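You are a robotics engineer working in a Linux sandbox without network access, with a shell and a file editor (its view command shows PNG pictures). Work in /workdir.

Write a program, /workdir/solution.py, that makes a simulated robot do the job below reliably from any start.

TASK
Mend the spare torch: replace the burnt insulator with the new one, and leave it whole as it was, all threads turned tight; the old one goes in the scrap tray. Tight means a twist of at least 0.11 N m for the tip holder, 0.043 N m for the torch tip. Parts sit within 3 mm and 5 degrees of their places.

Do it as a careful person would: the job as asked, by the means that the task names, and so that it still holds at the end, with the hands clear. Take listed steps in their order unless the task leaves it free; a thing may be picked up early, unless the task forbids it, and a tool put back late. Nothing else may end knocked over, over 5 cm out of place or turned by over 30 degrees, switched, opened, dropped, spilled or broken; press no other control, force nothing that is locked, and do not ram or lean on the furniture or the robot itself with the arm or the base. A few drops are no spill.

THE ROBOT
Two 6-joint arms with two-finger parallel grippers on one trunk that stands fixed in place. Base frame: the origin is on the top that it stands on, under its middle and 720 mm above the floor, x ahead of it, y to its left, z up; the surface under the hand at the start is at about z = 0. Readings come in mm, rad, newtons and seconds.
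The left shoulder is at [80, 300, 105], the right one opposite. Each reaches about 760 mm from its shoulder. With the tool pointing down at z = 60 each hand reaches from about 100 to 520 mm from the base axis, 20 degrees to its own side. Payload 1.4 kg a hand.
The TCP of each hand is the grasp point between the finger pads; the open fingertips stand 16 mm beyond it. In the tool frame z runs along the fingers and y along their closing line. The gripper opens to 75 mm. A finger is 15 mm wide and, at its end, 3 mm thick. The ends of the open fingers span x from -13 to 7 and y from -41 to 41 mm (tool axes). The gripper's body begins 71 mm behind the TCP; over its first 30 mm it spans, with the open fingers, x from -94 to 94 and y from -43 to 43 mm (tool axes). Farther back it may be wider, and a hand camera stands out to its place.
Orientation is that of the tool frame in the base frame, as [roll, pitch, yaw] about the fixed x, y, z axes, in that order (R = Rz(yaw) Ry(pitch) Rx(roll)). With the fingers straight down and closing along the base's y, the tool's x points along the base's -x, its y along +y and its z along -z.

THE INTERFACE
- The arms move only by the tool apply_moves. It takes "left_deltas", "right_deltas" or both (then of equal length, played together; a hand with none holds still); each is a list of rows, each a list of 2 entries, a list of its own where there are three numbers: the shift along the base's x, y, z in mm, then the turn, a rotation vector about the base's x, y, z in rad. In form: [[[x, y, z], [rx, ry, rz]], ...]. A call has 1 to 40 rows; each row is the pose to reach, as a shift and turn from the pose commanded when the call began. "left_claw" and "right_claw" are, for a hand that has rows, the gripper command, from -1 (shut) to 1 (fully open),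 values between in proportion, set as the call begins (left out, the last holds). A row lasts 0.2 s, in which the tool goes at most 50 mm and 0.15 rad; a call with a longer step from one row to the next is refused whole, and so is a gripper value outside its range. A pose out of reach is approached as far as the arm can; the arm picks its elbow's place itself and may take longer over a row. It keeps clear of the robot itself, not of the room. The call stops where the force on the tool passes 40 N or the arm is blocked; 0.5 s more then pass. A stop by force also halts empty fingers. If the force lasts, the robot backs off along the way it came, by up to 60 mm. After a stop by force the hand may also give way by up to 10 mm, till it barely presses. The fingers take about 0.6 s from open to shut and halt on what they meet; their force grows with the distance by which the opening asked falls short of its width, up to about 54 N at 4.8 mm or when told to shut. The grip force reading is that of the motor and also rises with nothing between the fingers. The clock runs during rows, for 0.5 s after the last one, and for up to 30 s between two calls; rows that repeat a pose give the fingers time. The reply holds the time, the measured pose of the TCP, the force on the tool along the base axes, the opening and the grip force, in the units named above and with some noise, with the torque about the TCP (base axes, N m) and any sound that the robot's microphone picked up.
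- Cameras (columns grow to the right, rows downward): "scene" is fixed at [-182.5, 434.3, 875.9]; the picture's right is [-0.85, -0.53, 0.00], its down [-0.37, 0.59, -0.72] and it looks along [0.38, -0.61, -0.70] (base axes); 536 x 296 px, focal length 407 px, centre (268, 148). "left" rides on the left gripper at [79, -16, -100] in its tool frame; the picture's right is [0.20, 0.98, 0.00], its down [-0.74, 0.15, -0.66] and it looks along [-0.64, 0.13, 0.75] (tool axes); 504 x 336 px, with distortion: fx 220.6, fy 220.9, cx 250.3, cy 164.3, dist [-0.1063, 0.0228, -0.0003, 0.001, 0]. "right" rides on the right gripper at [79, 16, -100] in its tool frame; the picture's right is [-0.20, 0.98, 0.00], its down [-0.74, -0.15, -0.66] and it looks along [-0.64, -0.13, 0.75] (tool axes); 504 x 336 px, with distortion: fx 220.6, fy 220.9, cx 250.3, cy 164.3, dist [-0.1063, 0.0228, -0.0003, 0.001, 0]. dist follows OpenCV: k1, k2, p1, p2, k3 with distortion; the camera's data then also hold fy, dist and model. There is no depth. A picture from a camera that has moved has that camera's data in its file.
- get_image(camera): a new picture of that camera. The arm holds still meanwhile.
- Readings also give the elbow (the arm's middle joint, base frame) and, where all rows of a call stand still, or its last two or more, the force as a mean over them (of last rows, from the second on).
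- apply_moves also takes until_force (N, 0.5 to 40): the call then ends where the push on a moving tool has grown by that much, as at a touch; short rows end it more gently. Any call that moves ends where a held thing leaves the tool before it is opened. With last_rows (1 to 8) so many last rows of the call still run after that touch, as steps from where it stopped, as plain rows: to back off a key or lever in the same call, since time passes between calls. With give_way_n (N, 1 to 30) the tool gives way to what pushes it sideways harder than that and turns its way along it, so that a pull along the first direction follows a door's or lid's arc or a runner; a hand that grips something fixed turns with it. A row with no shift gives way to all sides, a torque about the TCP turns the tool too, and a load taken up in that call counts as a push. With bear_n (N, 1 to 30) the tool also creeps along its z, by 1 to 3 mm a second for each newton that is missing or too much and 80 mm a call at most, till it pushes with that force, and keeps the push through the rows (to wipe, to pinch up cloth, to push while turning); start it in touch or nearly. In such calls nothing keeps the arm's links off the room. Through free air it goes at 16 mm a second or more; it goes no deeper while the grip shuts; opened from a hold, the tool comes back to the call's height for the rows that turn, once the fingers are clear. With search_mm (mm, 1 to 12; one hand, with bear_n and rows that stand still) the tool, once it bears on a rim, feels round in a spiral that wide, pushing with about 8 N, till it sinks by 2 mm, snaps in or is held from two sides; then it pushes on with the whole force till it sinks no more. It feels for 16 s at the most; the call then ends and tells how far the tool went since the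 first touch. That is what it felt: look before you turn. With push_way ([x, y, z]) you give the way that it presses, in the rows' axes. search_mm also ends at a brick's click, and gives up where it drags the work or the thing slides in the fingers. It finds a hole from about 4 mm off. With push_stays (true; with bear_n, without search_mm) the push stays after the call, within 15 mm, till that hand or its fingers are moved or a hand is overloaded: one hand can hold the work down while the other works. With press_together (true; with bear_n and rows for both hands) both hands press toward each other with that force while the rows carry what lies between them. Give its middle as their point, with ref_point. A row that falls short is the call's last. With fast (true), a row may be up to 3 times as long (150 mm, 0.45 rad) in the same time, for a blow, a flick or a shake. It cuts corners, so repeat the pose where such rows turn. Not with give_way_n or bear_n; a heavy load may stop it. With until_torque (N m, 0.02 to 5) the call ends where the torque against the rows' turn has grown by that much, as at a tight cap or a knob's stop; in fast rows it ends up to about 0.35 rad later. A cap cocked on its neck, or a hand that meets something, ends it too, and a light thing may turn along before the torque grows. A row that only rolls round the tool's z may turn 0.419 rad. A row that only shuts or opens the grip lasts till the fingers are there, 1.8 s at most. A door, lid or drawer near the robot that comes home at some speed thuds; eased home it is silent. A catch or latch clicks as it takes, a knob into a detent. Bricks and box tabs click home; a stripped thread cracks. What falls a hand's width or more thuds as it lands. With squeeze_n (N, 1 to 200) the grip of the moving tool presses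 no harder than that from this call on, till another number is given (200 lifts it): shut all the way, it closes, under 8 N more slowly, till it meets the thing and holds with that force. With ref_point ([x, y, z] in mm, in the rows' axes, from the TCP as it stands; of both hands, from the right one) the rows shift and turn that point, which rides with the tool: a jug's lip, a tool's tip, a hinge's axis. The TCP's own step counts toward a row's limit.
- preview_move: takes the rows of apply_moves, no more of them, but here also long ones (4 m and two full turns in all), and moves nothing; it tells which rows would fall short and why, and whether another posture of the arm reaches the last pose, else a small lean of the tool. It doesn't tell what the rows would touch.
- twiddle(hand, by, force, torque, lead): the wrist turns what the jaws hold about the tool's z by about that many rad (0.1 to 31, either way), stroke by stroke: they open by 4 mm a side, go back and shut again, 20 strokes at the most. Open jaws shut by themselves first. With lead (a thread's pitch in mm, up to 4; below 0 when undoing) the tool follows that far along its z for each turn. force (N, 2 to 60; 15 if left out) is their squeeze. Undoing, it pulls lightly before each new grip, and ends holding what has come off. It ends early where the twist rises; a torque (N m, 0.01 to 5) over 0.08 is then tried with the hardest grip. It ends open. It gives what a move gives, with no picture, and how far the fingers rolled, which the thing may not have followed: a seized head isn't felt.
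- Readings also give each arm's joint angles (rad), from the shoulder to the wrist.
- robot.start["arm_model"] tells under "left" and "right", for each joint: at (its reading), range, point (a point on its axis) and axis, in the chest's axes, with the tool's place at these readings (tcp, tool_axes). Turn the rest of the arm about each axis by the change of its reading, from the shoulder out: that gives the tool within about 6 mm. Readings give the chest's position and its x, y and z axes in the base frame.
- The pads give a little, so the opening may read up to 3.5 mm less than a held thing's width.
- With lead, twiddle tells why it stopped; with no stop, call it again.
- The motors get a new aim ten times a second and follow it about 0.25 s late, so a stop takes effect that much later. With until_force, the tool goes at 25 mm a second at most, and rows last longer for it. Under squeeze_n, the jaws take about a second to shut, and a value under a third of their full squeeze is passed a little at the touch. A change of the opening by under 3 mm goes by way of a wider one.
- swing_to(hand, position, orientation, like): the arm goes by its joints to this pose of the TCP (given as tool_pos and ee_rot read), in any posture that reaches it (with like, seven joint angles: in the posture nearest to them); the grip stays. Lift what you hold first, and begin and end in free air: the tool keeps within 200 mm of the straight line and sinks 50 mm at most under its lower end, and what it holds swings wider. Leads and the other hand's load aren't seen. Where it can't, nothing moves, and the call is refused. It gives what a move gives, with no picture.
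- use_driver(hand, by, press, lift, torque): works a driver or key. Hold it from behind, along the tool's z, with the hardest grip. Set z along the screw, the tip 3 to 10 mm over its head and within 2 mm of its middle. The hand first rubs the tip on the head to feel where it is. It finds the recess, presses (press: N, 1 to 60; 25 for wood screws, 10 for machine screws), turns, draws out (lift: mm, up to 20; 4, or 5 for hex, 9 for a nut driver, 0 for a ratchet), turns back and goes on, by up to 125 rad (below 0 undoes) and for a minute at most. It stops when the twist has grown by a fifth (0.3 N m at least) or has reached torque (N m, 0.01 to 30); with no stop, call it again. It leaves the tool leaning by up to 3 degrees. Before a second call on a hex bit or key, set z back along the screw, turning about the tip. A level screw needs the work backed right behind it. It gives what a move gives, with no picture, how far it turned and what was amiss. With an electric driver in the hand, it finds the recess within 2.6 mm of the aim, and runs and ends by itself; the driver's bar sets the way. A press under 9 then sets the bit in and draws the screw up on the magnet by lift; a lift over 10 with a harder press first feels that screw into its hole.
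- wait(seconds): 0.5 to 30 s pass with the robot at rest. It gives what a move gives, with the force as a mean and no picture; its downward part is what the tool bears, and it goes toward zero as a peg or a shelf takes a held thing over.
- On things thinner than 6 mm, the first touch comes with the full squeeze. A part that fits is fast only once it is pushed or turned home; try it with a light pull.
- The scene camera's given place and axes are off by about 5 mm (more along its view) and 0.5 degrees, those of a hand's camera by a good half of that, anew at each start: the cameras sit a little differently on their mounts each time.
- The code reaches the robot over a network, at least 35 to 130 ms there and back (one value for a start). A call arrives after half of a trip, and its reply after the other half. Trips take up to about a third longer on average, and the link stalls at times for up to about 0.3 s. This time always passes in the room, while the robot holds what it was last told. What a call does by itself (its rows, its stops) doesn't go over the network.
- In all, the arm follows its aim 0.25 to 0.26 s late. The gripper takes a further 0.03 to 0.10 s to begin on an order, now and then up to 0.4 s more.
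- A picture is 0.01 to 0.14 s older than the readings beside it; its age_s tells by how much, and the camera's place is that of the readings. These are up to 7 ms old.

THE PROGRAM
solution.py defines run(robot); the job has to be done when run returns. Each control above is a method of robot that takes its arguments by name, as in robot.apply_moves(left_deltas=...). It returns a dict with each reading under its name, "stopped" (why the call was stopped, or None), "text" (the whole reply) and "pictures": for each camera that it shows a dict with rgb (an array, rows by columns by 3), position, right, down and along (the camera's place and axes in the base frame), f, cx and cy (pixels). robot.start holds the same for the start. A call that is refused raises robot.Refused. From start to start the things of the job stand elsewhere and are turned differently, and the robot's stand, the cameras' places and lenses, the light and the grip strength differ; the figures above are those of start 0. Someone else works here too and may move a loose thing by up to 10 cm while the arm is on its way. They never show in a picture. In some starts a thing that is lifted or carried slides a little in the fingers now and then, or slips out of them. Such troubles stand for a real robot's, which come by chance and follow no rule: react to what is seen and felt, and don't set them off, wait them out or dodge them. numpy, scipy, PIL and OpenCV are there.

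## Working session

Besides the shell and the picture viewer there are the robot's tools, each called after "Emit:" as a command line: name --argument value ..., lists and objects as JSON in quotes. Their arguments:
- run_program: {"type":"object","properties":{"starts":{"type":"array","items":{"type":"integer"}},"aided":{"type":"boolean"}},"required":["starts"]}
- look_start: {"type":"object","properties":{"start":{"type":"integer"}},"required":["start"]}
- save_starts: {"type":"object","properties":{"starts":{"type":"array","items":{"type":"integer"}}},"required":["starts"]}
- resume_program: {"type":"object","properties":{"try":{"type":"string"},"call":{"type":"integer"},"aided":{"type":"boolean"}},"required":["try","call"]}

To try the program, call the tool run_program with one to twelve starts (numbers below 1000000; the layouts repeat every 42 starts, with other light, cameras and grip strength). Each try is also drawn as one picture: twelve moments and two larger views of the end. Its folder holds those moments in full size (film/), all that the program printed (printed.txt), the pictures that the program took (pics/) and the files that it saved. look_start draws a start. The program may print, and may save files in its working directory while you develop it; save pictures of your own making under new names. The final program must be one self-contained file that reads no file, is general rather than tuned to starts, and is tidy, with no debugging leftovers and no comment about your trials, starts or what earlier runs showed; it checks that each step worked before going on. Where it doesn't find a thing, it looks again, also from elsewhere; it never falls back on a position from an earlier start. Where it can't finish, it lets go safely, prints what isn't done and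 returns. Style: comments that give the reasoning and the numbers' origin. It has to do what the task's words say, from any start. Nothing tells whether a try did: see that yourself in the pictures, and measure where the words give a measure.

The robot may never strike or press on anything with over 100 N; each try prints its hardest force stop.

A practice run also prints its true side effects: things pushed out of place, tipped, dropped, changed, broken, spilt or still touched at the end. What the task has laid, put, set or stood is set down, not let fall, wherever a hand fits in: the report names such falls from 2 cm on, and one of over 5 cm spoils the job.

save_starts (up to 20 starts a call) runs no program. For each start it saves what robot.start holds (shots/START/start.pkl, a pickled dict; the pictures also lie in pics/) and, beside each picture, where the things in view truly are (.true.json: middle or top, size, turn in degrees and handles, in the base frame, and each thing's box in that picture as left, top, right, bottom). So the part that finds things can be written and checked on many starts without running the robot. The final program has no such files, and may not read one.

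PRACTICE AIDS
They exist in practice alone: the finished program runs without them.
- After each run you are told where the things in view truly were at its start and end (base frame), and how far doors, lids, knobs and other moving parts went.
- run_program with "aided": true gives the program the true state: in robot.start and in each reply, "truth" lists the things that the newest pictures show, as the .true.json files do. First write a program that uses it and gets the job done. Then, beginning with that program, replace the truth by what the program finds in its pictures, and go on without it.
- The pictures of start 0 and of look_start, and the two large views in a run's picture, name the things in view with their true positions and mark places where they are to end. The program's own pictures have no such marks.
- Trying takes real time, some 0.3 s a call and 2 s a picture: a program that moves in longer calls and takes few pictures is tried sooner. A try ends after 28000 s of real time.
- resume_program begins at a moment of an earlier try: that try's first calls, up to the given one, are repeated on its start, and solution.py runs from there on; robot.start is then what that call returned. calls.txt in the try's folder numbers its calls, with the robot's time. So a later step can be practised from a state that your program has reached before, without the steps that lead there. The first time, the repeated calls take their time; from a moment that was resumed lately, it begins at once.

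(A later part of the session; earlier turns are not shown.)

```bash
cd /workdir; cat src/c_view.py src/d_hand.py
```

```text
# --------------------------------------------------------------------------------------- seeing

Fit = namedtuple('Fit', 'pose share count')     # share of the outline's points that met an edge


class View:
    """A picture from a hand camera, undistorted and colour-balanced on the blue bench top."""

    SIZE = (600, 400)                           # room for the picture once it is undistorted
    MIDDLE = np.array([300.0, 200.0])
    BENCH_COLOUR = np.array([95.0, 112.0, 130.0])

    def __init__(self, picture, tool, mount, opening):
        self.tool, self.mount, self.opening, self.focus = tool, mount, opening, picture['f']
        self.drawn = []  #DEV
        lens = np.array([[self.focus, 0, picture['cx']],
                         [0, picture.get('fy', self.focus), picture['cy']], [0, 0, 1]])
        ideal = np.array([[self.focus, 0, self.MIDDLE[0]], [0, self.focus, self.MIDDLE[1]],
                          [0, 0, 1]])
        maps = cv2.initUndistortRectifyMap(lens, np.array(picture.get('dist', np.zeros(5)), float),
                                           None, ideal, self.SIZE, cv2.CV_32FC1)
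        rgb = np.asarray(picture['rgb'], np.float32)
        rgb *= (self.BENCH_COLOUR / self.bench_colour(rgb)).astype(np.float32)
        self.image = cv2.remap(cv2.GaussianBlur(rgb, (0, 0), 0.6), *maps, cv2.INTER_CUBIC)
        self.valid = cv2.erode(cv2.remap(np.ones(rgb.shape[:2], np.uint8), *maps,
                                         cv2.INTER_NEAREST), np.ones((7, 7), np.uint8)) > 0
        red, green, blue = np.moveaxis(cv2.GaussianBlur(self.image, (0, 0), 0.8), 2, 0)
        # The bench has blue = 1.37 red, in light and in shade; grey things have about 1.
        self.bench = (blue > 1.17 * red) & (blue > 1.05 * green) & (blue > 55)
        self.colours = {GREEN: (green > 1.2 * blue) & (green > red) & (green > 30),
                        YELLOW: (green > 1.8 * blue) & (green > 0.65 * red) & (red > 90),
                        RED: (red > 1.6 * green) & (red > 1.4 * blue) & (red > 70)}

    @staticmethod
    def bench_colour(rgb):
        """The bench is the bluest large thing in sight."""
        pixels = rgb[::4, ::4].reshape(-1, 3)
        pixels = pixels[pixels[:, 2] > 60]
        blueness = pixels[:, 2] / (pixels[:, 0] + 1)
        return np.median(pixels[blueness > 0.93 * np.percentile(blueness, 85)], 0)

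    @property
    def camera(self):
        return self.tool @ self.mount

    def project(self, points):
        seen = carry(inv(self.camera), points)
        return self.MIDDLE + self.focus * seen[..., :2] / np.maximum(seen[..., 2:], 5)

    def on_level(self, pixels, height):
        """Where the rays through these pixels meet a level plane; nan if they never do."""
        rays = np.c_[(pixels - self.MIDDLE) / self.focus, np.ones(len(pixels))]
        rays, origin = rays @ self.camera[:3, :3].T, self.camera[:3, 3]
        drop = np.where(rays[:, 2] < -0.1, rays[:, 2], np.nan)
        return origin + rays * ((height - origin[2]) / drop)[:, None]

    def sample(self, image, pixels):
        columns = np.clip(np.rint(pixels[..., 0]), 0, self.SIZE[0] - 1).astype(int)
        rows = np.clip(np.rint(pixels[..., 1]), 0, self.SIZE[1] - 1).astype(int)
        return image[rows, columns]

    def fingers(self):
        return [carry(self.tool, corners) for corners, _ in gripper_shape(self.opening)]

    def open_sight(self, hidden):
        """Mask of the pixels that none of these convex bodies covers."""
        covered = np.zeros(self.valid.shape, np.uint8)
        for corners in hidden:
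            hull = cv2.convexHull(np.rint(self.project(corners)).astype(np.int32))
            cv2.fillConvexPoly(covered, hull, 1)
        return self.valid & (cv2.dilate(covered, np.ones((3, 3), np.uint8)) == 0)

    def outline(self, shape, place):
        """Points along the shape's outline, with their outward normals in the picture and keys."""
        hulls, found = [], []
        for corners, _ in shape:
            corners = carry(place, corners)
            pixels = self.project(corners)
            order = cv2.convexHull(pixels.astype(np.float32), returnPoints=False)[:, 0]
            sides = np.roll(pixels[order], -1, 0) - pixels[order]
            lengths = norm(sides, axis=1) + 1e-9
            hulls.append((corners[order], pixels[order], lengths,
                          sides[:, ::-1] * [1, -1] / lengths[:, None]))
        for index, ((_, key), (corners, _, lengths, normals)) in enumerate(zip(shape, hulls)):
            if key is NO_EDGE:
                continue
            ends = np.cumsum(lengths)
            along = np.arange(0, ends[-1], max(1.5, ends[-1] / 400))
            side = np.searchsorted(ends, along, 'right')
            back = ((ends[side] - along) / lengths[side])[:, None]
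            points = corners[side] * back + corners[(side + 1) % len(corners)] * (1 - back)
            pixels, free = self.project(points), np.ones(len(points), bool)
            for _, rim, _, outward in hulls[index + 1:]:
                free &= (pixels @ outward.T - (rim * outward).sum(1)).max(1) > 1.5
            found.append((points[free], normals[side][free], np.tile(key, (free.sum(), 1))))
        return [np.vstack(column) for column in zip(*found)]

    @staticmethod
    def contrast(change, keys):
        """How much a change of colour, from inside to outside, is like the edge looked for."""
        unkeyed = np.hypot(0.5 * change.mean(-1), change[..., 2] - change[..., 0])
        return np.where(keys.any(-1), (change * keys).sum(-1), unkeyed)

    def search(self, shape, places, offsets, hidden):
        """Of these poses, each shifted by each offset, the one whose outline meets most edges."""
        sight, best = self.open_sight(hidden), (-np.inf, None)
        for place in places:
            points, normals, keys = (values[::2] for values in self.outline(shape, place))
            pixels = self.project(points + offsets[:, None])
            change = (self.sample(self.image, pixels + 2 * normals)
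                      - self.sample(self.image, pixels - 2 * normals))
            edges = np.clip(self.contrast(change, keys), -25, 25) * self.sample(sight, pixels)
            scores = edges.mean(1)
            if scores.max() > best[0]:
                best = scores.max(), pose(offsets[scores.argmax()]) @ place
        return best[1]

    def edges(self, pixels, normals, keys, reach):
        """Distance along each normal to the best edge within reach, and a weight for it."""
        steps = np.arange(-reach - 1.5, reach + 1.51, 0.5)
        x, y = np.moveaxis(pixels[:, None] + normals[:, None] * steps[:, None], 2, 0)
        profile = np.stack([map_coordinates(self.image[..., c], [y, x], order=1)
                            for c in range(3)], -1)
        slope, steps = self.contrast(profile[:, 4:] - profile[:, :-4], keys[:, None]), steps[2:-2]
        before, here, after = slope[:, :-2], slope[:, 1:-1], slope[:, 2:]
        peaks = np.where((here >= before) & (here > after) & (here > 6), here, 0)
        best = (np.sqrt(peaks) * np.exp(-0.5 * (steps[1:-1] / reach) ** 2)).argmax(1)
        before, here, after, peaks = (values[np.arange(len(best)), best]
                                      for values in (before, here, after, peaks))
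        vertex = 0.25 * (before - after) / np.minimum(before - 2 * here + after, -1e-6)
        return steps[1:-1][best] + np.clip(vertex, -0.5, 0.5), np.minimum(peaks / 20, 1)

    def fit(self, shape, place, frame, spread, hidden, reaches=(4, 3, 2, 1.5, 1.5)):
        """Move a shape onto the picture's edges.

        It may shift along and turn about the axes of frame; spread holds the six standard
        deviations with which it is expected to.  reaches: how far (px) each round looks for edges.
        """
        sight, spread, state = self.open_sight(hidden), np.array(spread, float), np.zeros(6)
        to_camera, fitted = inv(self.camera), place
        for reach in reaches:
            points, normals, keys = self.outline(shape, fitted)
            visible = self.sample(sight, self.project(points))
            if visible.sum() < 12:
                return Fit(place, 0.0, 0)
            points, normals, keys = points[visible], normals[visible], keys[visible]
            miss, weights = self.edges(self.project(points), normals, keys, reach)
            seen = carry(to_camera, points)
            pull = np.c_[normals, -(normals * seen[:, :2]).sum(1) / seen[:, 2]]
            pull = self.focus / seen[:, 2:] * pull @ (to_camera @ frame)[:3, :3]
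            slopes = np.c_[pull, np.cross(carry(inv(frame), points), pull)] * spread
            step = np.zeros(6)
            for _ in range(4):
                # Cauchy weights: edges that belong to something else count for little.
                robust = weights / (1 + ((miss - slopes @ step) / (0.3 * reach)) ** 2)
                weighted = slopes.T * robust / (0.5 * reach) ** 2
                step = np.linalg.solve(weighted @ slopes + np.eye(6), weighted @ miss - state)
            state += step
            shift, rotation = np.split(state * spread, 2)
            fitted = frame @ pose(shift, turn(rotation)) @ inv(frame) @ place
        met = (weights > 0.35) & (np.abs(miss - slopes @ step) < 0.9)
        self.drawn.append((self.project(points), met))  #DEV
        return Fit(fitted, met.mean(), len(met))

    def patches(self, colour, height, least, most):
        """Middles of the patches of a colour that cover so many mm2 of the plane at a height."""
        mask = cv2.morphologyEx(self.colours[colour].astype(np.uint8), cv2.MORPH_CLOSE,
                                np.ones((3, 3), np.uint8))
        found = []
        for contour in cv2.findContours(mask, cv2.RETR_EXTERNAL, cv2.CHAIN_APPROX_SIMPLE)[0]:
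            rim = self.on_level(cv2.convexHull(contour)[:, 0].astype(float), height)
            if len(rim) > 2 and (norm(rim, axis=1) < 800).all():
                moments = cv2.moments(rim[:, :2].astype(np.float32))
                if least < moments['m00'] < most:
                    found.append(np.array([moments['m10'], moments['m01'], 0]) / moments['m00'])
        return found


# --------------------------------------------------------------------------------------- moving

class Chain:
    """Kinematics of one arm, as its motors read it."""

    SCALE = np.array([1, 1, 1, 200, 200, 200.0])        # a turn counts like a 200 mm lever

    def __init__(self, start, side):
        model, chest = start['arm_model'][side], np.array(start['chest position'])
        self.used = [i for i, axis in enumerate(model['axis']) if np.any(axis)]
        self.at = np.array(model['at'])[self.used]
        self.low, self.high = np.array(model['range'])[self.used].T
        self.points = np.array(model['point'])[self.used] + chest
        self.axes = np.array(model['axis'])[self.used]
        self.axes /= norm(self.axes, axis=1)[:, None]
        self.tool = pose(model['tcp'] + chest,
                         Rotation.from_matrix(np.transpose(model['tool_axes'])).as_matrix())

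    def linkage(self, joints):
        """The tool's pose and its Jacobian."""
        link, points, axes = np.eye(4), [], []
        for rotation, point, axis in zip(turn(self.axes * (joints - self.at)[:, None]),
                                         self.points, self.axes):
            points.append(carry(link, point))
            axes.append(link[:3, :3] @ axis)
            link = link @ pose(point - rotation @ point, rotation)
        tool = link @ self.tool
        return tool, np.c_[np.cross(axes, tool[:3, 3] - points), axes].T

    def forward(self, joints):
        return self.linkage(joints)[0]

    def inverse(self, target, joints):
        """Joint angles for a pose, found from these on; None if there are none."""
        for _ in range(25):
            tool, slopes = self.linkage(joints)
            error, slopes = gap(tool, target) * self.SCALE, slopes * self.SCALE[:, None]
            if np.abs(error).max() < 0.01:
                return joints
            step = np.linalg.solve(slopes.T @ slopes + np.eye(6), slopes.T @ error)
            joints = joints + step * min(1, 0.5 / np.abs(step).max())
        return None


class Hand:
    """One arm with its gripper and camera.  Its poses are true ones, as far as they are known."""

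    # Expected errors of the readings: six joint offsets, then shift and turn of the arm's foot.
    # The foot's are wide, since the torch's first sighting defines the frame that is worked in.
    ERROR_SPREAD = np.array([.02, .015, .015, .04, .04, .06, 20, 20, 4, .012, .012, .06])
    PLAY = np.array([0.8, 0.8, 0.6, 0.004, 0.004, 0.004])       # what the gears' backlash adds

    def __init__(self, robot, side):
        self.robot, self.side, self.chain = robot, side, Chain(robot.start, side)
        self.shoulder = self.chain.points[0] * [1, 1, 0]
        self.inward = -np.sign(self.shoulder[1])
        self.read(robot.start)
        self.command = self.joints.copy()
        # Friction keeps each joint this far behind its command, until measure_friction knows better.
        self.lag = np.array([0.007, 0.008, 0.014, 0.012, 0.012, 0.011])
        self.errors, self.remainder, self.sightings = np.zeros(12), np.zeros(6), {}
        picture = robot.start['pictures'][side]
        axes = Rotation.from_matrix(np.c_[picture['right'], picture['down'], picture['along']])
        self.mount = inv(self.chain.forward(self.joints)) @ pose(picture['position'],
                                                                 axes.as_matrix())
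        self.part, self.hold = None, None       # what it holds, and that part's pose in the tool

    def read(self, reply):
        def value(name):
            return np.array(reply[f'{self.side}_{name}'], float)

        # The tool's pose is given more finely than the joint angles, so they are refined from it.
        tool = pose(value('tool_pos'), Rotation.from_euler('xyz', value('ee_rot')).as_matrix())
        rough = value('joint angles')[self.chain.used]
        fine = self.chain.inverse(tool, rough)
        self.joints = rough if fine is None else fine
        self.opening, self.moment = float(value('opening')), value('moment')
        self.reply = reply

    # Where the hand truly is.

    def foot(self):
        rotation = turn(self.errors[9:])
        return pose(self.errors[6:9] + self.shoulder - rotation @ self.shoulder, rotation)

    def pose_at(self, joints):
        return nudged(self.foot() @ self.chain.forward(joints + self.errors[:6]), self.remainder)

    @property
    def pose(self):
        return self.pose_at(self.joints)

    def sighted(self, true_pose):
        """Learn from a pose that the camera measured: fit the arm's errors to all such poses."""
        self.sightings[tuple(np.round(self.joints / 0.25))] = self.joints, true_pose
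        self.remainder = np.zeros(6)
        for _ in range(2):
            rows, misses = [np.diag(1 / self.ERROR_SPREAD)], [-self.errors / self.ERROR_SPREAD]
            foot = self.foot()
            for joints, seen in self.sightings.values():
                tool, slopes = self.chain.linkage(joints + self.errors[:6])
                tool = foot @ tool
                by_foot = np.eye(6)
                by_foot[:3, 3:] = np.cross(np.eye(3), tool[:3, 3] - self.shoulder).T
                rows.append(np.c_[np.kron(np.eye(2), foot[:3, :3]) @ slopes, by_foot]
                            / self.PLAY[:, None])
                misses.append(gap(tool, seen) / self.PLAY)
            self.errors = self.errors + np.linalg.lstsq(np.vstack(rows), np.concatenate(misses),
                                                        rcond=None)[0]
        self.remainder = gap(self.pose, true_pose)

    def look(self):
        picture = self.robot.get_image(camera=self.side)['pictures'][self.side]
        return View(picture, self.pose, self.mount, self.opening)

    # What it can reach.

    def bearing(self, point):
        return np.arctan2(point[1] - self.shoulder[1], point[0] - self.shoulder[0])

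    def joints_for(self, target, margin=0.03):
        """Joint angles that put the tool at a pose, or None if that is out of reach."""
        bearing = self.bearing(target[:3, 3])
        roll = bearing - np.arctan2(-target[0, 1], target[1, 1])
        guess = np.array([bearing, 0.4, 1.3, 1.2, np.pi / 2, (roll + np.pi) % (2 * np.pi) - np.pi])
        joints = self.chain.inverse(inv(self.foot()) @ nudged(target, -self.remainder), guess)
        if joints is None:
            return None
        joints = joints - self.errors[:6]
        inside = (joints > self.chain.low + margin) & (joints < self.chain.high - margin)
        return joints if inside.all() else None

    def joints_near(self, target):
        """As joints_for, but the fingers may lean outward, which lets the arm reach higher."""
        outward = turn(self.bearing(target[:3, 3]) * UP)[:, 0]
        for lean in np.arange(0, 0.9, 0.04):
            joints = self.joints_for(nudged(target, np.r_[0, 0, 0, lean * np.cross(outward, UP)]))
            if joints is not None:
                return joints
        raise Trouble(f'the {self.side} hand cannot reach {target[:3, 3].round()}')

    def line(self, start, end, stride=8.0):
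        """Joint angles along a straight line, leaving out its start."""
        step = gap(start, end)
        count = int(max(norm(step[:3]) / stride, norm(step[3:]) / 0.08)) + 1
        return [self.joints_near(nudged(start, step * (i + 1) / count)) for i in range(count)]

    # Moves.

    def rows(self, commands):
        start = self.chain.forward(self.command)
        steps = [gap(start, self.chain.forward(joints)) for joints in commands]
        return {f'{self.side}_deltas': [[step[:3].tolist(), step[3:].tolist()] for step in steps]}

    def send(self, commands, **options):
        """Command these joint angles in turn.  Returns why the robot stopped early, or None."""
        fine, last = [], self.command
        for joints in commands:
            step = gap(self.chain.forward(last), self.chain.forward(joints))
            count = int(max(norm(step[:3]) / 40, norm(step[3:]) / 0.13)) + 1    # a row's limits
            fine += [last + (joints - last) * (i + 1) / count for i in range(count)]
            last = joints
        for first in range(0, len(fine), 40):
            batch = fine[first:first + 40]
            self.read(self.robot.apply_moves(**self.rows(batch), **options))
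            self.command = batch[-1]
            if self.reply['stopped'] or 'bear_n' in options:
                self.command = self.joints.copy()       # the robot has taken up where it stands
            if self.reply['stopped']:
                return self.reply['stopped']
        return None

    def follow(self, path, rest=3, free=True, **options):
        """Take the joints along a path, commanding each one ahead by what its friction holds back.

        The wrist needs some rows of rest to arrive.  After a free move, where nothing but friction
        holds the joints back, the place they got to tells where the command stands.
        """
        commands, way, anchor = [], np.zeros(6), self.joints
        for joints in path:
            moved = np.abs(joints - anchor) > 0.0015
            way, anchor = np.where(moved, np.sign(joints - anchor), way), np.where(moved, joints,
                                                                                   anchor)
            commands.append(np.clip(joints + way * self.lag, self.chain.low + 0.005,
                                    self.chain.high - 0.005))
        stopped = self.send(commands + commands[-1:] * rest, **options)
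        if free and stopped:
            raise Trouble(f'the {self.side} hand ran into something')
        if free and rest:
            slack = self.command - self.joints
            expected = np.where(way == 0, np.clip(slack, -self.lag, self.lag), way * self.lag)
            self.command = self.command + 0.7 * (expected - slack)
        return stopped

    def go(self, target, within=1.5, tries=3, **options):
        """Go straight to a pose through free air, correcting until the readings say it is there."""
        for _ in range(tries):
            error = gap(self.pose, target)
            if norm(error[:3]) < within and norm(error[3:]) < 0.01 * within + 0.004:
                break
            self.follow(self.line(self.pose, target), **options)
            print('      go', error.round(1)[:3], '->', (gap(self.pose, target) * [1, 1, 1, 57, 57, 57]).round(1))  #DEV

    def relax(self):
        """Command the pose that the arm has, so that it presses on nothing."""
        self.send([self.joints.copy()])

    def open_to(self, opening):
        self.send([self.command] * 2, **{f'{self.side}_claw': 2 * opening / FULLY_OPEN - 1})

    def shut(self, squeeze):
        self.send([self.command] * 5, squeeze_n=squeeze, **{f'{self.side}_claw': -1})

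    def measure_friction(self):
        """Swing all joints a little, there and back: they fall short by their lag both ways."""
        middle, swing = self.joints.copy(), 0.04 * np.array([1, -1, -1, -1, 1, 1])
        short = []
        for target in (middle + swing, middle - swing, middle + swing):
            start = self.command
            self.send([start + (target - start) * min(i / 4, 1) for i in range(1, 10)])
            short.append((target - self.joints) * np.sign(target - middle))
        self.lag = np.clip((short[0] + 2 * short[1] + short[2]) / 4, 0.003, 0.025)
```

```bash
cd /workdir; cat src/e_bench.py src/z_dev.py my/rp.py
```

```text
# ------------------------------------------------------------------------------------ the bench

class Bench:
    """What is known of the things on the bench and of the room between them."""

    CELL, CORNER, CELLS = 3.0, np.array([-120.0, -600.0]), (240, 380)
    LEVELS = (8, 16, 24, 32, 42, 54, 68, 84, 100, 120, 140, 165, 190, 215)
    UNSEEN = 400.0

    def __init__(self, parts, shoulders):
        self.parts, self.torch, self.tray = parts, None, None
        self.heights = np.full(self.CELLS, self.UNSEEN, np.float32)
        self.cells = self.CORNER + self.CELL * np.moveaxis(np.indices(self.CELLS), 0, 2)
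        for shoulder in shoulders:      # out of the cameras' sight, and under the arm anyway
            self.heights[norm(self.cells - shoulder[:2], axis=2) < 170] = 30

    def seat(self, height):
        return pose(self.torch[:3, 3] + height * UP)

    def on_torch(self, part):
        return part.place is not None and norm(part.place[:2, 3] - self.torch[:2, 3]) < 4

    def bodies(self, but=None):
        """Corners of the stem and of the parts that stand or lie about."""
        return [carry(self.torch, STEM)] + [carry(part.place, part.corners) for part in self.parts
                                            if part.place is not None and part is not but]

    def carve(self, view):
        """A ray that ends on bare bench shows that all it passes over is lower than the ray."""
        bare = cv2.morphologyEx((view.bench & view.valid).astype(np.uint8), cv2.MORPH_OPEN,
                                np.ones((3, 3), np.uint8))
        lens = np.array([[view.focus, 0, view.MIDDLE[0]], [0, view.focus, view.MIDDLE[1]], [0, 0, 1]])
        to_camera = inv(view.camera)[:3]
        depth = self.cells @ to_camera[2, :2] + to_camera[2, 3]
        for level in self.LEVELS:
            plane = np.c_[to_camera[:, [1, 0]] * self.CELL, to_camera @ [*self.CORNER, level, 1]]
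            passed = cv2.warpPerspective(bare, lens @ plane, self.CELLS[::-1],
                                         flags=cv2.WARP_INVERSE_MAP | cv2.INTER_NEAREST) > 0
            passed &= depth + level * to_camera[2, 2] > 20
            self.heights[passed] = np.minimum(self.heights[passed],
                                              level if level > self.LEVELS[0] else 0)

    def footprint(self, corners):
        cells = np.rint((corners[:, :2] - self.CORNER) / self.CELL).astype(np.int32)
        return cv2.fillConvexPoly(np.zeros(self.CELLS, np.uint8),
                                  cv2.convexHull(cells[:, ::-1].copy()), 1) > 0

    def forget(self, corners):
        """A known thing stands, or stood, here: the carved relief need not show it."""
        outline = self.footprint(corners).astype(np.uint8)
        self.heights[cv2.dilate(outline, disc(12 / self.CELL)) > 0] = 0

    def relief(self, without=()):
        """Heights of all that is in the way: the carved relief, with the known things drawn in."""
        heights = self.heights.copy()
        # The torch hides the bench close behind it from most places, but nothing tall is there.
        near = norm(self.cells - self.torch[:2, 3], axis=2) < 85
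        heights[near] = np.minimum(heights[near], 28)
        things = [lathe((TRUNK_RADIUS, 0), (TRUNK_RADIUS, self.UNSEEN))]
        things += [carry(self.torch, corners) for corners, _ in TORCH_BASE]
        if 'stem' not in without:
            things += [carry(self.torch, lathe((radius, top))) for radius, top in
                       ((10.8, 62), (6.8, 91), (3.9, STEM_TOP))]
        things += [carry(part.place, part.corners) for part in self.parts
                   if part.place is not None and part not in without]
        if self.tray is not None:
            heights[self.footprint(carry(self.tray, TRAY[0][0]))] = 28
            heights[self.footprint(carry(self.tray, box(48, 38, 0, 0)))] = 0
        for corners in things:
            inside = self.footprint(corners)
            heights[inside] = np.maximum(heights[inside], corners[:, 2].max())
        return heights


def disc(radius):
    size = 2 * int(round(radius)) + 1
    return cv2.getStructuringElement(cv2.MORPH_ELLIPSE, (size, size))


class Room:
    """Tells how far a cloud of points stays from a relief."""

    MARGINS = (3, 6, 9, 15)

    def __init__(self, relief):
        self.grown = [cv2.dilate(np.where(relief > 0, relief + margin, -np.inf).astype(np.float32),
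                                 disc(margin / Bench.CELL)) for margin in self.MARGINS]

    def clearance(self, points):
        cells = np.rint((points[:, :2] - Bench.CORNER) / Bench.CELL).astype(int)
        rows, columns = np.clip(cells, 0, np.subtract(Bench.CELLS, 1)).T
        kept = 0
        for margin, heights in zip(self.MARGINS, self.grown):
            if (points[:, 2] < heights[rows, columns]).any():
                break
            kept = margin
        return kept




# ---- development harness
import pickle, traceback, os, json
np.set_printoptions(linewidth=200, precision=2, suppress=True)
DEV = None
def note(*a):
    print(f'[{len(DEV.log):4d}]', *[f'{x:.2f}' if isinstance(x, (float, np.floating)) else (np.array(x) if isinstance(x, tuple) else x) for x in a], flush=True)
def extra(r):
    return [l for l in r['text'].split('\n') if not l.startswith(('left_', 'right_', 'chest', 'clock', 'truth'))]
def pack(r):
    r = dict(r)
    if r.get('pictures'):
        r['pictures'] = {k: {**p, 'rgb': cv2.imencode('.png', np.asarray(p['rgb']))[1]} for k, p in r['pictures'].items()}
    return r
def unpack(r):
    r = dict(r)
    if r.get('pictures'):
        r['pictures'] = {k: {**p, 'rgb': cv2.imdecode(p['rgb'], 1)} for k, p in r['pictures'].items()}
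    return r
class EndOfLog(BaseException): pass
class Dev:
    def __init__(s, robot, replay=None):
        s._r = robot; s.log = []; s.old = []
        s.Refused = robot.Refused if robot else type('Refused', (Exception,), {})
        if replay:
            start, old = pickle.load(open(f'/workdir/{replay[0]}/log.pkl', 'rb'))
            s.start, s.old = unpack(start), old[:replay[1]]
        else: s.start = robot.start
    def __getattr__(s, n):
        def g(**k):
            if len(s.log) < len(s.old):
                name, _, r = s.old[len(s.log)]
                if name != n: raise EndOfLog(f'replay differs at {len(s.log)}: {name} / {n}')
                r = unpack(r)
            elif s._r is None: raise EndOfLog('end of log')
            else: r = getattr(s._r, n)(**k)
            s.log.append((n, k, pack(r)))
            if n == 'get_image' and r.get('truth'):
                print('         truth', '; '.join(f"{t['name']} {t['centre']}" + (f" tilt {t['tilt']}" if t.get('tilt') else '') for t in r['truth'] if 'centre' in t and t['name'] not in ('leaflet', 'scrap tray')))
            if 'heard' in r.get('text', ''): print('         ', [l for l in extra(r) if 'heard' in l])
            return r
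        return g
_run = run
def run(robot, replay=None):
    global DEV
    DEV = Dev(robot, replay or REPLAY)
    try: _run(DEV)
    except EndOfLog as e: print(e)
    except Exception: print(traceback.format_exc())
    finally:
        if robot: pickle.dump((pack(DEV.start), DEV.log), open('log.pkl', 'wb'))
"""offline replay: from rp import *; job=replay('runs/014_start5',22)"""
import sys,io,contextlib; sys.path.insert(0,'/workdir/my')
import devsol
from devsol import *
VIEWS={}
def replay(folder,n=10**6,quiet=True):
    jobs=[]; init=Job.__init__; look=Hand.look
    def i2(s,r): init(s,r); jobs.append(s)
    def l2(s):
        v=look(s); VIEWS[len(devsol.DEV.log)]=v
        for k in sorted(VIEWS)[:-40]: del VIEWS[k]
        return v
    Job.__init__=i2; Hand.look=l2; VIEWS.clear()
    with contextlib.redirect_stdout(io.StringIO()) if quiet else contextlib.nullcontext(): devsol.run(None,(folder,n))
    Job.__init__=init; Hand.look=look
    return jobs[0]
def relief(job,pts=None):
    im=cv2.applyColorMap(np.clip(np.sqrt(job.bench.relief())*13,0,255).astype(np.uint8),cv2.COLORMAP_TURBO)
    if pts is not None:
        c=np.rint((pts[:,:2]-Bench.CORNER)/Bench.CELL).astype(int); im[np.clip(c[:,0],0,239),np.clip(c[:,1],0,379)]=255
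    return im[::-1,::-1].repeat(2,0).repeat(2,1)
def shot(v,box=None,sc=4,label='',which=None,gain=1.0):
    im=np.clip(v.image*gain,0,255).astype(np.uint8)[...,::-1]
    D=v.drawn if which is None else [v.drawn[i] for i in which]
    if box is None: box=(190,60,400,260)
    x0,y0,x1,y1=box; im=cv2.resize(im[y0:y1,x0:x1],None,fx=sc,fy=sc,interpolation=cv2.INTER_CUBIC)
    for uv,met in D:
        for p,m in zip(uv,met):
            q=((p-[x0,y0]+.5)*sc).astype(int); cv2.circle(im,(int(q[0]),int(q[1])),1 if sc>3 else 0,(0,255,0) if m else (0,0,255),-1)
    im=im[::-1,::-1].copy(); cv2.putText(im,str(label),(4,16),0,.55,(0,255,255)); return im
def tile(ims,cols,out='/workdir/my/m.png'):
    h=max(i.shape[0] for i in ims); w=max(i.shape[1] for i in ims)
    ims=[cv2.copyMakeBorder(np.ascontiguousarray(i),0,h-i.shape[0],0,w-i.shape[1],0) for i in ims]
    while len(ims)%cols: ims.append(ims[0]*0)
    cv2.imwrite(out,np.vstack([np.hstack(ims[i:i+cols]) for i in range(0,len(ims),cols)]))
if __name__=='__main__':
    replay(sys.argv[1],int(sys.argv[2]) if len(sys.argv)>2 else 10**6,quiet=False)
```

```bash
cd /workdir; cat src/f_job.py
```

```text
# -------------------------------------------------------------------------------------- the job

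def level(place, height=0.0):
    """A pose set upright at a height."""
    return pose([*place[:2, 3], height]) @ spin(np.arctan2(place[1, 0], place[0, 0]))


def holding(part, lean):
    """Pose of an upright part in the tool frame, when the fingers take it leaning so much."""
    axes = pointing_down(0, lean)
    return inv(pose(part.pinch * UP - axes @ PINCH_POINT, axes))


def tool_for(place, yaw, hold):
    """The tool pose that has a held part upright at a place, with the hand turned to a yaw."""
    return pose(place[:3, 3]) @ spin(yaw) @ inv(hold)


class Job:
    def __init__(self, robot):
        self.robot = robot
        self.right, self.left = Hand(robot, 'right'), Hand(robot, 'left')
        self.nozzle, self.holder, self.diffuser, self.burnt, self.new = parts = torch_parts()
        self.bench = Bench(parts, [self.right.shoulder, self.left.shoulder])

    # Looking.

    def hidden(self, hand, view, but=None):
        bodies = view.fingers()
        if hand.part and hand.part is not but:
            bodies.append(carry(view.tool @ hand.hold, hand.part.corners))
        return bodies

    def calibrate_camera(self, hand):
        """The camera sits some mm off its given place: find where, from the fingertips in sight."""
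        view, shape = hand.look(), gripper_shape(hand.opening)
        offsets = grid(1.5, 9, 9, 9) @ view.camera[:3, :3].T
        rough = view.search(shape, [view.tool], offsets, [])
        fit = view.fit(shape, rough, rough, [5, 5, 5, 0, 0, 0], [], (3, 2, 2, 1.5, 1.5, 1.5))
        note('mount', (inv(fit.pose) @ view.camera)[:3, 3], fit.share, fit.count)  #DEV
        if fit.share > 0.7:
            hand.mount = inv(fit.pose) @ view.camera
        return fit.share > 0.7

    def find_plate(self, view):
        """Fit of the torch's base plate anywhere in a picture."""
        shape = TORCH_BASE + [(lathe((15, 50), (15, 138)), NO_EDGE)]
        best = Fit(None, 0, 0)
        for middle in view.patches(GREEN, 8, 3000, 25000):
            turns = [pose(middle) @ spin(yaw) for yaw in np.arange(0, np.pi, np.pi / 24)]
            rough = view.search(shape, turns, grid(3, 33, 33), view.fingers())
            fit = view.fit(shape, rough, rough, [8, 8, 8, .07, .07, .07], view.fingers(),
                           (8, 6, 5, 4, 3, 2, 2, 1.5, 1.5))
            note('plate?', middle, fit.pose[:3, 3], fit.share, fit.count)  #DEV
            if fit.count > 150 and fit.share > max(best.share, 0.65):
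                best = fit
        return best

    def observe(self, hand, carve=True):
        """Take a picture, and learn from it where the hand is and what room there is."""
        view, bench = hand.look(), self.bench
        if hand.sightings:
            hidden = self.hidden(hand, view) + bench.bodies()
            about = pose(view.tool[:3, 3])
            fit = view.fit(TORCH_BASE, bench.torch, about, [2, 2, 2, .012, .012, .012], hidden)
            if fit.share < 0.65 and fit.count > 120:
                rough = view.search(TORCH_BASE, [bench.torch], grid(2, 16, 16, 4), hidden)
                fit = view.fit(TORCH_BASE, rough, about, [5, 5, 5, .03, .03, .03], hidden,
                               (6, 4, 3, 2, 1.5, 1.5))
        else:
            fit = self.find_plate(view)
            if fit.pose is not None and bench.torch is None:
                bench.torch = level(fit.pose)
                for part in self.nozzle, self.holder, self.diffuser, self.burnt:
                    part.place = bench.seat(part.seat)
            elif fit.pose is not None and fit.pose[:3, 0] @ bench.torch[:3, 0] < 0:
                fit = fit._replace(pose=fit.pose @ spin(np.pi))     # it looks alike both ways
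        view.sure = fit.share > 0.65 and fit.count > 120
        if view.sure:
            before = view.tool  #DEV
            view.tool = bench.torch @ inv(fit.pose) @ view.tool
            hand.sighted(view.tool)
            note('  seen', gap(before, view.tool) * [1, 1, 1, 57, 57, 57], fit.share, fit.count, 'at', view.tool[:3, 3] - bench.torch[:3, 3])  #DEV
        else:  #DEV
            note('  plate not seen', fit.share, fit.count)  #DEV
        if carve:
            bench.carve(view)
        return view

    def find_tray(self, hand, view):
        hidden = self.hidden(hand, view) + self.bench.bodies()
        for middle in view.patches(YELLOW, 14, 2500, 40000):
            turns = [pose(middle) @ spin(yaw) for yaw in np.arange(0, np.pi, np.pi / 18)]
            rough = view.search(TRAY, turns, grid(4, 44, 44), hidden)
            fit = view.fit(TRAY, rough, rough, [6, 6, 2, 0, 0, .15], hidden, (6, 4, 3, 2.5, 2.5))
            note('tray?', fit.pose[:3, 3] - self.bench.torch[:3, 3], fit.share, fit.count)  #DEV
            if fit.share > 0.5 and fit.count > 50:
                self.bench.tray = level(fit.pose)
                self.bench.forget(carry(self.bench.tray, TRAY[0][0]))
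                return True
        return False

    def stands_alone(self, view, part, place):
        """Whether bare bench shows round a part; the pictures on the leaflet fail this."""
        points, normals, _ = view.outline(part.shape[:1], place)
        return view.sample(view.bench, view.project(points) + 4 * normals).mean() > 0.3

    def locate(self, hand, view, part, near, reach):
        """Look for a part standing within reach of a place, and note where it is."""
        hidden = self.hidden(hand, view) + self.bench.bodies(but=part)
        rough = view.search(part.shape, [near], grid(1.5, reach, reach), hidden)
        fit = view.fit(part.shape, rough, rough, [3, 3, 1.5, 0, 0, 0], hidden, (3, 2, 1.5, 1.5))
        note('  locate', part.name, fit.pose[:3, 3] - self.bench.torch[:3, 3], fit.share, fit.count)  #DEV
        if fit.share < 0.55 or fit.count < 15 or not self.stands_alone(view, part, fit.pose):
            return False
        part.place = fit.pose
        self.bench.forget(carry(part.place, part.corners))
        return True

    def find_new_insulator(self, hand, view):
        return any(self.locate(hand, view, self.new, pose(middle), 12)
                   for middle in view.patches(RED, 8, 100, 1800))

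    def lookout(self, hand, bearing, roll=0.0):
        """Hold the hand high and close to its shoulder, its camera looking out over the bench.

        Angles count toward the other arm.  So near the shoulder the hand is clear of everything.
        """
        bearing, roll = hand.inward * bearing, hand.inward * roll
        place = hand.shoulder + turn(bearing * UP) @ [150, 0, 190]
        hand.follow([hand.joints_near(pose(place, pointing_down(bearing + roll)))])

    def stow(self, hand):
        """Draw the hand in to its shoulder and swing it out of the way."""
        self.lookout(hand, hand.inward * hand.bearing(hand.pose[:3, 3]))
        self.lookout(hand, -0.6)

    def wake(self, hand):
        """Learn a hand's friction and its camera's place."""
        hand.measure_friction()
        note('lag', hand.lag * 1000)  #DEV
        for bearing in (-0.6, -1.0, -0.2, 0.4):
            self.lookout(hand, bearing)
            if self.calibrate_camera(hand):
                return
        raise Trouble(f'the {hand.side} camera does not show the fingertips')

    def sweep(self, hand, lookouts):
        """Look over the bench.  The pictures are made use of last, when the arm is best known."""
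        views = []
        for bearing, roll in lookouts:
            self.lookout(hand, bearing, roll)
            views.append((self.observe(hand, carve=False), hand.joints))
        for view, joints in views if hand.sightings else []:
            if not view.sure:
                view.tool = hand.pose_at(joints)
            self.bench.carve(view)
            self.bench.forget(carry(self.bench.torch, TORCH_BASE[0][0]))
        for view, _ in views[::-1] if hand.sightings else []:
            if self.bench.tray is None:
                self.find_tray(hand, view)
            if self.new.place is None:
                self.find_new_insulator(hand, view)

    def survey(self):
        """Find the torch, the tray and the new insulator."""
        self.stow(self.left)
        self.stow(self.right)
        for hand in self.right, self.left:
            self.wake(hand)
            # The rolled views put the camera far to the side, to see behind things.
            for lookouts in (((-0.5, 0), (0.05, 0), (0.0, 1.0), (0.6, 0), (1.45, -0.9), (1.15, 0)),
                             ((0.85, 0), (0.5, 0.9), (0.3, 0), (1.0, -0.8), (1.45, 0))):
                self.sweep(hand, lookouts)
                if self.bench.tray is not None and self.new.place is not None:
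                    if hand is self.left:
                        self.stow(hand)
                    return
            self.stow(hand)
        raise Trouble('the torch, the scrap tray or the new insulator was not found')

    # Planning.

    @staticmethod
    def load(hand, opening=None):
        """Points of the hand and of what it holds, in the tool frame."""
        points = gripper_points(hand.opening if opening is None else opening)
        return np.vstack([points, carry(hand.hold, hand.part.corners[::4])]) if hand.part else points

    def room(self, part, place):
        """The room for handling a part at a place.  What it sits on there is not in the way."""
        if norm(place[:2, 3] - self.bench.torch[:2, 3]) > 4:
            return Room(self.bench.relief(without=[part]))
        return Room(self.bench.relief(['stem', part, *filter(self.bench.on_torch, self.bench.parts)]))

    def yaws(self, hand, part, hold, place, rise, room):
        """Yaws at which the hand can have a part at a place and rise from it; the best first."""
        points, found = gripper_points(part.width + 16), []
        for swing in np.arange(-1.8, 1.81, 0.15):
            yaw = hand.bearing(place[:3, 3]) + swing
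            low = tool_for(place, yaw, hold)
            clearance = min(room.clearance(carry(raised(low, height), points))
                            for height in (0, rise / 2, rise))
            if clearance and all(hand.joints_for(raised(low, height), 0.05) is not None
                                 for height in (0, rise)):
                found.append((clearance - 4 * abs(swing), yaw))
        return sorted(found, reverse=True)

    def rise(self, part, place):
        """How far a part must go straight up from a place to come clear."""
        if norm(place[:2, 3] - self.bench.torch[:2, 3]) > 4:
            return 30.0
        top = self.holder.seat + self.holder.height if part is self.nozzle else STEM_TOP
        return top + 4 - place[2, 3]

    def plan_hold(self, hand, part, goal):
        """How to hold a part, and at what yaw to take it, so that it can also be put at a goal."""
        ends = [(place, self.rise(part, place), self.room(part, place))
                for place in (part.place, goal)]
        plans = []
        for lean in np.arange(0, 0.61, 0.1):
            hold = holding(part, lean)
            there, back = (self.yaws(hand, part, hold, *end) for end in ends)
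            if there and back:
                plans.append((min(there[0][0], back[0][0]) - 20 * lean, lean, there[0][1]))
            if plans and max(plans)[0] > max(Room.MARGINS) - 20 * (lean + 0.1):
                break
        if not plans:
            raise Trouble(f'the {hand.side} hand has no way to move the {part.name}')
        _, lean, yaw = max(plans)
        note('plan', part.name, max(plans), 'swing', yaw - hand.bearing(part.place[:3, 3]))  #DEV
        return holding(part, lean), yaw

    def travel(self, hand, target):
        """Go up, across and down to a pose, as low as there is room for."""
        room, points, here = Room(self.bench.relief()), self.load(hand), hand.pose
        best = -1, None
        for height in np.r_[0, np.arange(max(here[2, 3], target[2, 3]) + 10, 235, 20)]:
            ends = [raised(end, max(height - end[2, 3], 0)) for end in (here, target)]
            try:
                first, last = (hand.joints_near(end) for end in ends)
            except Trouble:
                break
            count = int(np.abs(last - first).max() / 0.06) + 1
            across = [first + (last - first) * i / count for i in range(count + 1)]
            clearance = min(room.clearance(carry(hand.pose_at(joints), points)) for joints in across)
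            if clearance > best[0]:
                best = clearance, ends, across
            if clearance >= 9:
                break
        clearance, ends, across = best
        note('travel', target[:3, 3] - self.bench.torch[:3, 3], 'clear', clearance, 'at', ends[1][2, 3])  #DEV
        if clearance <= 0:
            raise Trouble(f'the {hand.side} hand has no free way to {target[:3, 3].round()}')
        up = hand.line(here, ends[0], 20) + across[:1] * 2
        hand.follow(up + across + across[-1:] * 2 + hand.line(ends[1], target, 20))

    def parking_place(self, hand, part):
        """A bare spot near the torch, well away from all else, to stand a part on."""
        bench = self.bench
        relief = bench.relief(without=[part])
        to_any, to_tall = (Bench.CELL * cv2.distanceTransform((relief <= height).astype(np.uint8),
                                                              cv2.DIST_L2, 5) for height in (0, 35))
        radius = norm(bench.cells - hand.shoulder[:2], axis=2)
        from_new = norm(bench.cells - self.new.place[:2, 3], axis=2)
        score = (np.minimum(to_any, 55) + np.minimum(to_tall, 125) + np.minimum(from_new, 125)
                 - 0.15 * norm(bench.cells - bench.torch[:2, 3], axis=2))
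        score[(radius < 140) | (radius > 330) | (to_any < 30)] = -np.inf
        if score.max() == -np.inf:
            raise Trouble(f'there is no room to stand the {part.name}')
        spot = np.unravel_index(score.argmax(), score.shape)
        note('park', part.name, bench.cells[spot], to_any[spot], to_tall[spot], from_new[spot])  #DEV
        return pose([*bench.cells[spot], 0])

    # Handling.

    def check_hold(self, hand, view):
        """Make sure that the part is still in the fingers, and see how it sits in them."""
        part = hand.part
        if hand.opening < part.width - 6:
            hand.part = None
            raise Trouble(f'the {part.name} is not in the fingers')
        hidden = view.fingers()
        about = view.tool @ pose(PINCH_POINT)
        fit = view.fit(part.shape, view.tool @ hand.hold, about, [1, 0, 1, 0, .02, 0], hidden)
        note('  held', part.name, gap(hand.hold, inv(view.tool) @ fit.pose) * [1, 1, 1, 57, 57, 57], fit.share, fit.count, 'opening', hand.opening)  #DEV

    def line_up(self, hand, part, yaw, hold):
        """Bring the open fingers round a part, looking again until they are right."""
        for _ in range(5):
            hand.go(tool_for(part.place, yaw, hold), within=1.0)
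            view = self.observe(hand)
            if not self.bench.on_torch(part) and not self.locate(hand, view, part, part.place, 6):
                return False
            error = gap(hand.pose, tool_for(part.place, yaw, hold))
            note('  off by', error * [1, 1, 1, 57, 57, 57])  #DEV
            if norm(error[:2]) < 1.8 and abs(error[2]) < 1.3 and norm(error[3:5]) < 0.02:
                return True
        return False

    def grasp(self, hand, part, yaw):
        place = pose(part.place[:3, 3]) @ spin(yaw)
        hand.shut(part.squeeze)
        hand.relax()
        note('  shut', hand.opening, hand.reply[hand.side + '_grasp_force'])  #DEV
        if abs(hand.opening - part.width + 1) > 3:
            raise Trouble(f'the fingers did not get hold of the {part.name}')
        # The pads centre the part between them.
        hold = inv(hand.pose) @ place
        lean = np.arctan2(hold[0, 2], -hold[2, 2])
        hand.part, part.place = part, None
        hand.hold = pose(hold[:3, 3] * [1, 0, 1], pointing_down(0, -lean).T)

    def hover(self, part, low):
        """The pose over a grip at which the fingertips are above all that stands there."""
        on_torch = self.bench.on_torch(part)
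        top = max(part.place[2, 3] + part.height, STEM_TOP if on_torch else 30)
        return raised(low, top + 28 - low[2, 3])

    def approach(self, hand, part, goal):
        """Get the open fingers round a part.  Returns the yaw and the hold that they are set for."""
        for _ in range(4):
            hold, yaw = self.plan_hold(hand, part, goal)
            planned = part.place
            hand.open_to(part.width + 16)
            self.travel(hand, self.hover(part, tool_for(planned, yaw, hold)))
            view = self.observe(hand)
            if not self.bench.on_torch(part):
                if not self.locate(hand, view, part, planned, 18):
                    raise Trouble(f'the {part.name} is not where it was')
                if norm(gap(planned, part.place)[:2]) > 10:
                    continue
            hand.go(self.hover(part, tool_for(part.place, yaw, hold)), tries=1)
            if self.line_up(hand, part, yaw, hold):
                return yaw, hold
            hand.go(self.hover(part, hand.pose), tries=1)
        raise Trouble(f'the fingers could not be set round the {part.name}')

    def take(self, hand, part, goal):
        note('TAKE', part.name)  #DEV
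        yaw, _ = self.approach(hand, part, goal)
        rise = self.rise(part, part.place)
        self.grasp(hand, part, yaw)
        self.check_hold(hand, self.observe(hand))  #DEV
        hand.follow(hand.line(hand.pose, raised(hand.pose, rise + 4), 5))
        self.check_hold(hand, self.observe(hand))

    def bring(self, hand, place):
        """Carry the held part to just over a place.  Returns the yaw for putting it there."""
        part = hand.part
        rise = self.rise(part, place)
        yaws = self.yaws(hand, part, hand.hold, place, rise, self.room(part, place))
        if not yaws:
            raise Trouble(f'the {hand.side} hand has no way to put the {part.name} down')
        yaw = yaws[0][1]
        self.travel(hand, tool_for(raised(place, rise + 8), yaw, hand.hold))
        self.check_hold(hand, self.observe(hand))
        return yaw

    def release(self, hand):
        part = hand.part
        hand.relax()
        part.place, hand.part = pose((hand.pose @ hand.hold)[:3, 3]), None
        hand.open_to(part.width + 16)
        return part

    def set_down(self, hand, place):
        note('SET DOWN', hand.part.name)  #DEV
        yaw = self.bring(hand, place)
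        hand.go(tool_for(raised(place, 6), yaw, hand.hold))
        # Aiming 5 mm into the bench makes the touch certain, and the soft arm presses only 4 N.
        hand.follow(hand.line(hand.pose, tool_for(raised(place, -5), yaw, hand.hold), 2), free=False)
        note('  foot at', (hand.pose @ hand.hold)[:3, 3] - place[:3, 3], hand.reply[hand.side + '_contact_force'])  #DEV
        part = self.release(hand)
        part.place[2, 3] = place[2, 3]
        hand.go(self.hover(part, hand.pose), tries=1)
        return self.locate(hand, self.observe(hand), part, part.place, 6)

    def put_on(self, hand):
        part, bench = hand.part, self.bench
        note('PUT ON', part.name)  #DEV
        yaw = self.bring(hand, bench.seat(part.seat))
        for height in part.seat + self.rise(part, bench.seat(part.seat)), part.rim + 3:
            for _ in range(4):
                hand.go(tool_for(bench.seat(height), yaw, hand.hold), within=0.7)
                self.check_hold(hand, self.observe(hand))
                error = gap(hand.pose, tool_for(bench.seat(height), yaw, hand.hold))
                note('  off by', error * [1, 1, 1, 57, 57, 57])  #DEV
                if norm(error[:2]) < 0.9:
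                    break
        down = hand.chain.forward(hand.joints)[:3, :3] @ hand.pose[:3, :3].T @ -UP
        hand.send([hand.command] * 3, bear_n=8, search_mm=3, push_way=down.tolist())
        note('  pushed', extra(hand.reply), (hand.pose @ hand.hold)[:3, 3] - bench.torch[:3, 3])  #DEV
        self.check_hold(hand, self.observe(hand))
        note('  now', (hand.pose @ hand.hold)[:3, 3] - bench.torch[:3, 3])  #DEV

    def let_go_on_torch(self, hand):
        part = self.release(hand)
        part.place = self.bench.seat(part.seat)
        hand.go(self.hover(part, hand.pose), tries=1)
        self.height_on_torch(hand, self.observe(hand), part)

    def height_on_torch(self, hand, view, part):
        """Height of a part's foot on the torch."""
        hidden = self.hidden(hand, view, but=part)
        rough = view.search(part.shape, [self.bench.seat(part.seat + 4)], grid(1, 0, 0, 6), hidden)
        fit = view.fit(part.shape, rough, rough, [.4, .4, 3, 0, 0, 0], hidden, (3, 2, 1.5, 1.5))
        note('  height', part.name, fit.pose[:3, 3] - self.bench.torch[:3, 3], fit.share, fit.count)  #DEV
        return fit.pose[2, 3]

    def arc(self, hand, angle, climb=0.0):
        """Joint angles that turn the hand about the torch's axis."""
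        axis, here, count = self.bench.seat(0), hand.pose, int(abs(angle) / 0.11) + 1
        return [hand.joints_near(raised(axis @ spin(angle * i / count) @ inv(axis) @ here,
                                        climb * i / count)) for i in range(1, count + 1)]

    def wind_back(self, hand, part, yaw):
        """With the fingers open round a part on the torch, turn to a yaw and line up there."""
        here = np.arctan2(-hand.pose[0, 1], hand.pose[1, 1])
        bearing = hand.bearing(self.bench.torch[:3, 3])
        here = bearing + (here - bearing + np.pi) % (2 * np.pi) - np.pi
        hand.follow(self.arc(hand, yaw - here))
        if not self.line_up(hand, part, yaw, holding(part, 0)):
            raise Trouble(f'the fingers could not be set round the {part.name}')

    def unscrew(self, hand, part):
        note('UNSCREW')  #DEV
        bearing = hand.bearing(self.bench.torch[:3, 3])
        hand.open_to(part.width + 16)
        self.travel(hand, self.hover(part, tool_for(part.place, bearing, holding(part, 0))))
        self.observe(hand)
        self.line_up(hand, part, bearing, holding(part, 0))
        for stroke in range(10):
            self.wind_back(hand, part, bearing - np.pi / 2)
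            part.place = self.bench.seat(self.height_on_torch(hand, self.observe(hand), part))
            hand.shut(part.squeeze)
            hand.relax()
            note('  shut', hand.opening, hand.moment)  #DEV
            hand.follow(self.arc(hand, np.pi, 0.5), free=False)
            note('  turned', hand.opening, hand.moment, hand.reply['right_contact_force'], hand.pose[:3, 3] - self.bench.torch[:3, 3], extra(hand.reply))  #DEV
            hand.relax()
            hand.open_to(part.width + 16)

    def mend(self):
        hand, bench = self.right, self.bench
        self.survey()
        for part in self.nozzle, self.holder, self.diffuser:
            if part is self.holder:
                self.unscrew(hand, part)
            self.take(hand, part, self.parking_place(hand, part))
            self.set_down(hand, self.parking_place(hand, part))
        self.take(hand, self.burnt, raised(bench.tray, TRAY_FLOOR))
        self.set_down(hand, raised(bench.tray, TRAY_FLOOR))
        for part in self.new, self.diffuser, self.holder:
            self.take(hand, part, bench.seat(part.seat))
            self.put_on(hand)
            self.let_go_on_torch(hand)


def run(robot):
    job = Job(robot)
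    try:
        job.mend()
    except Trouble as trouble:
        print('Not done:', trouble)
```

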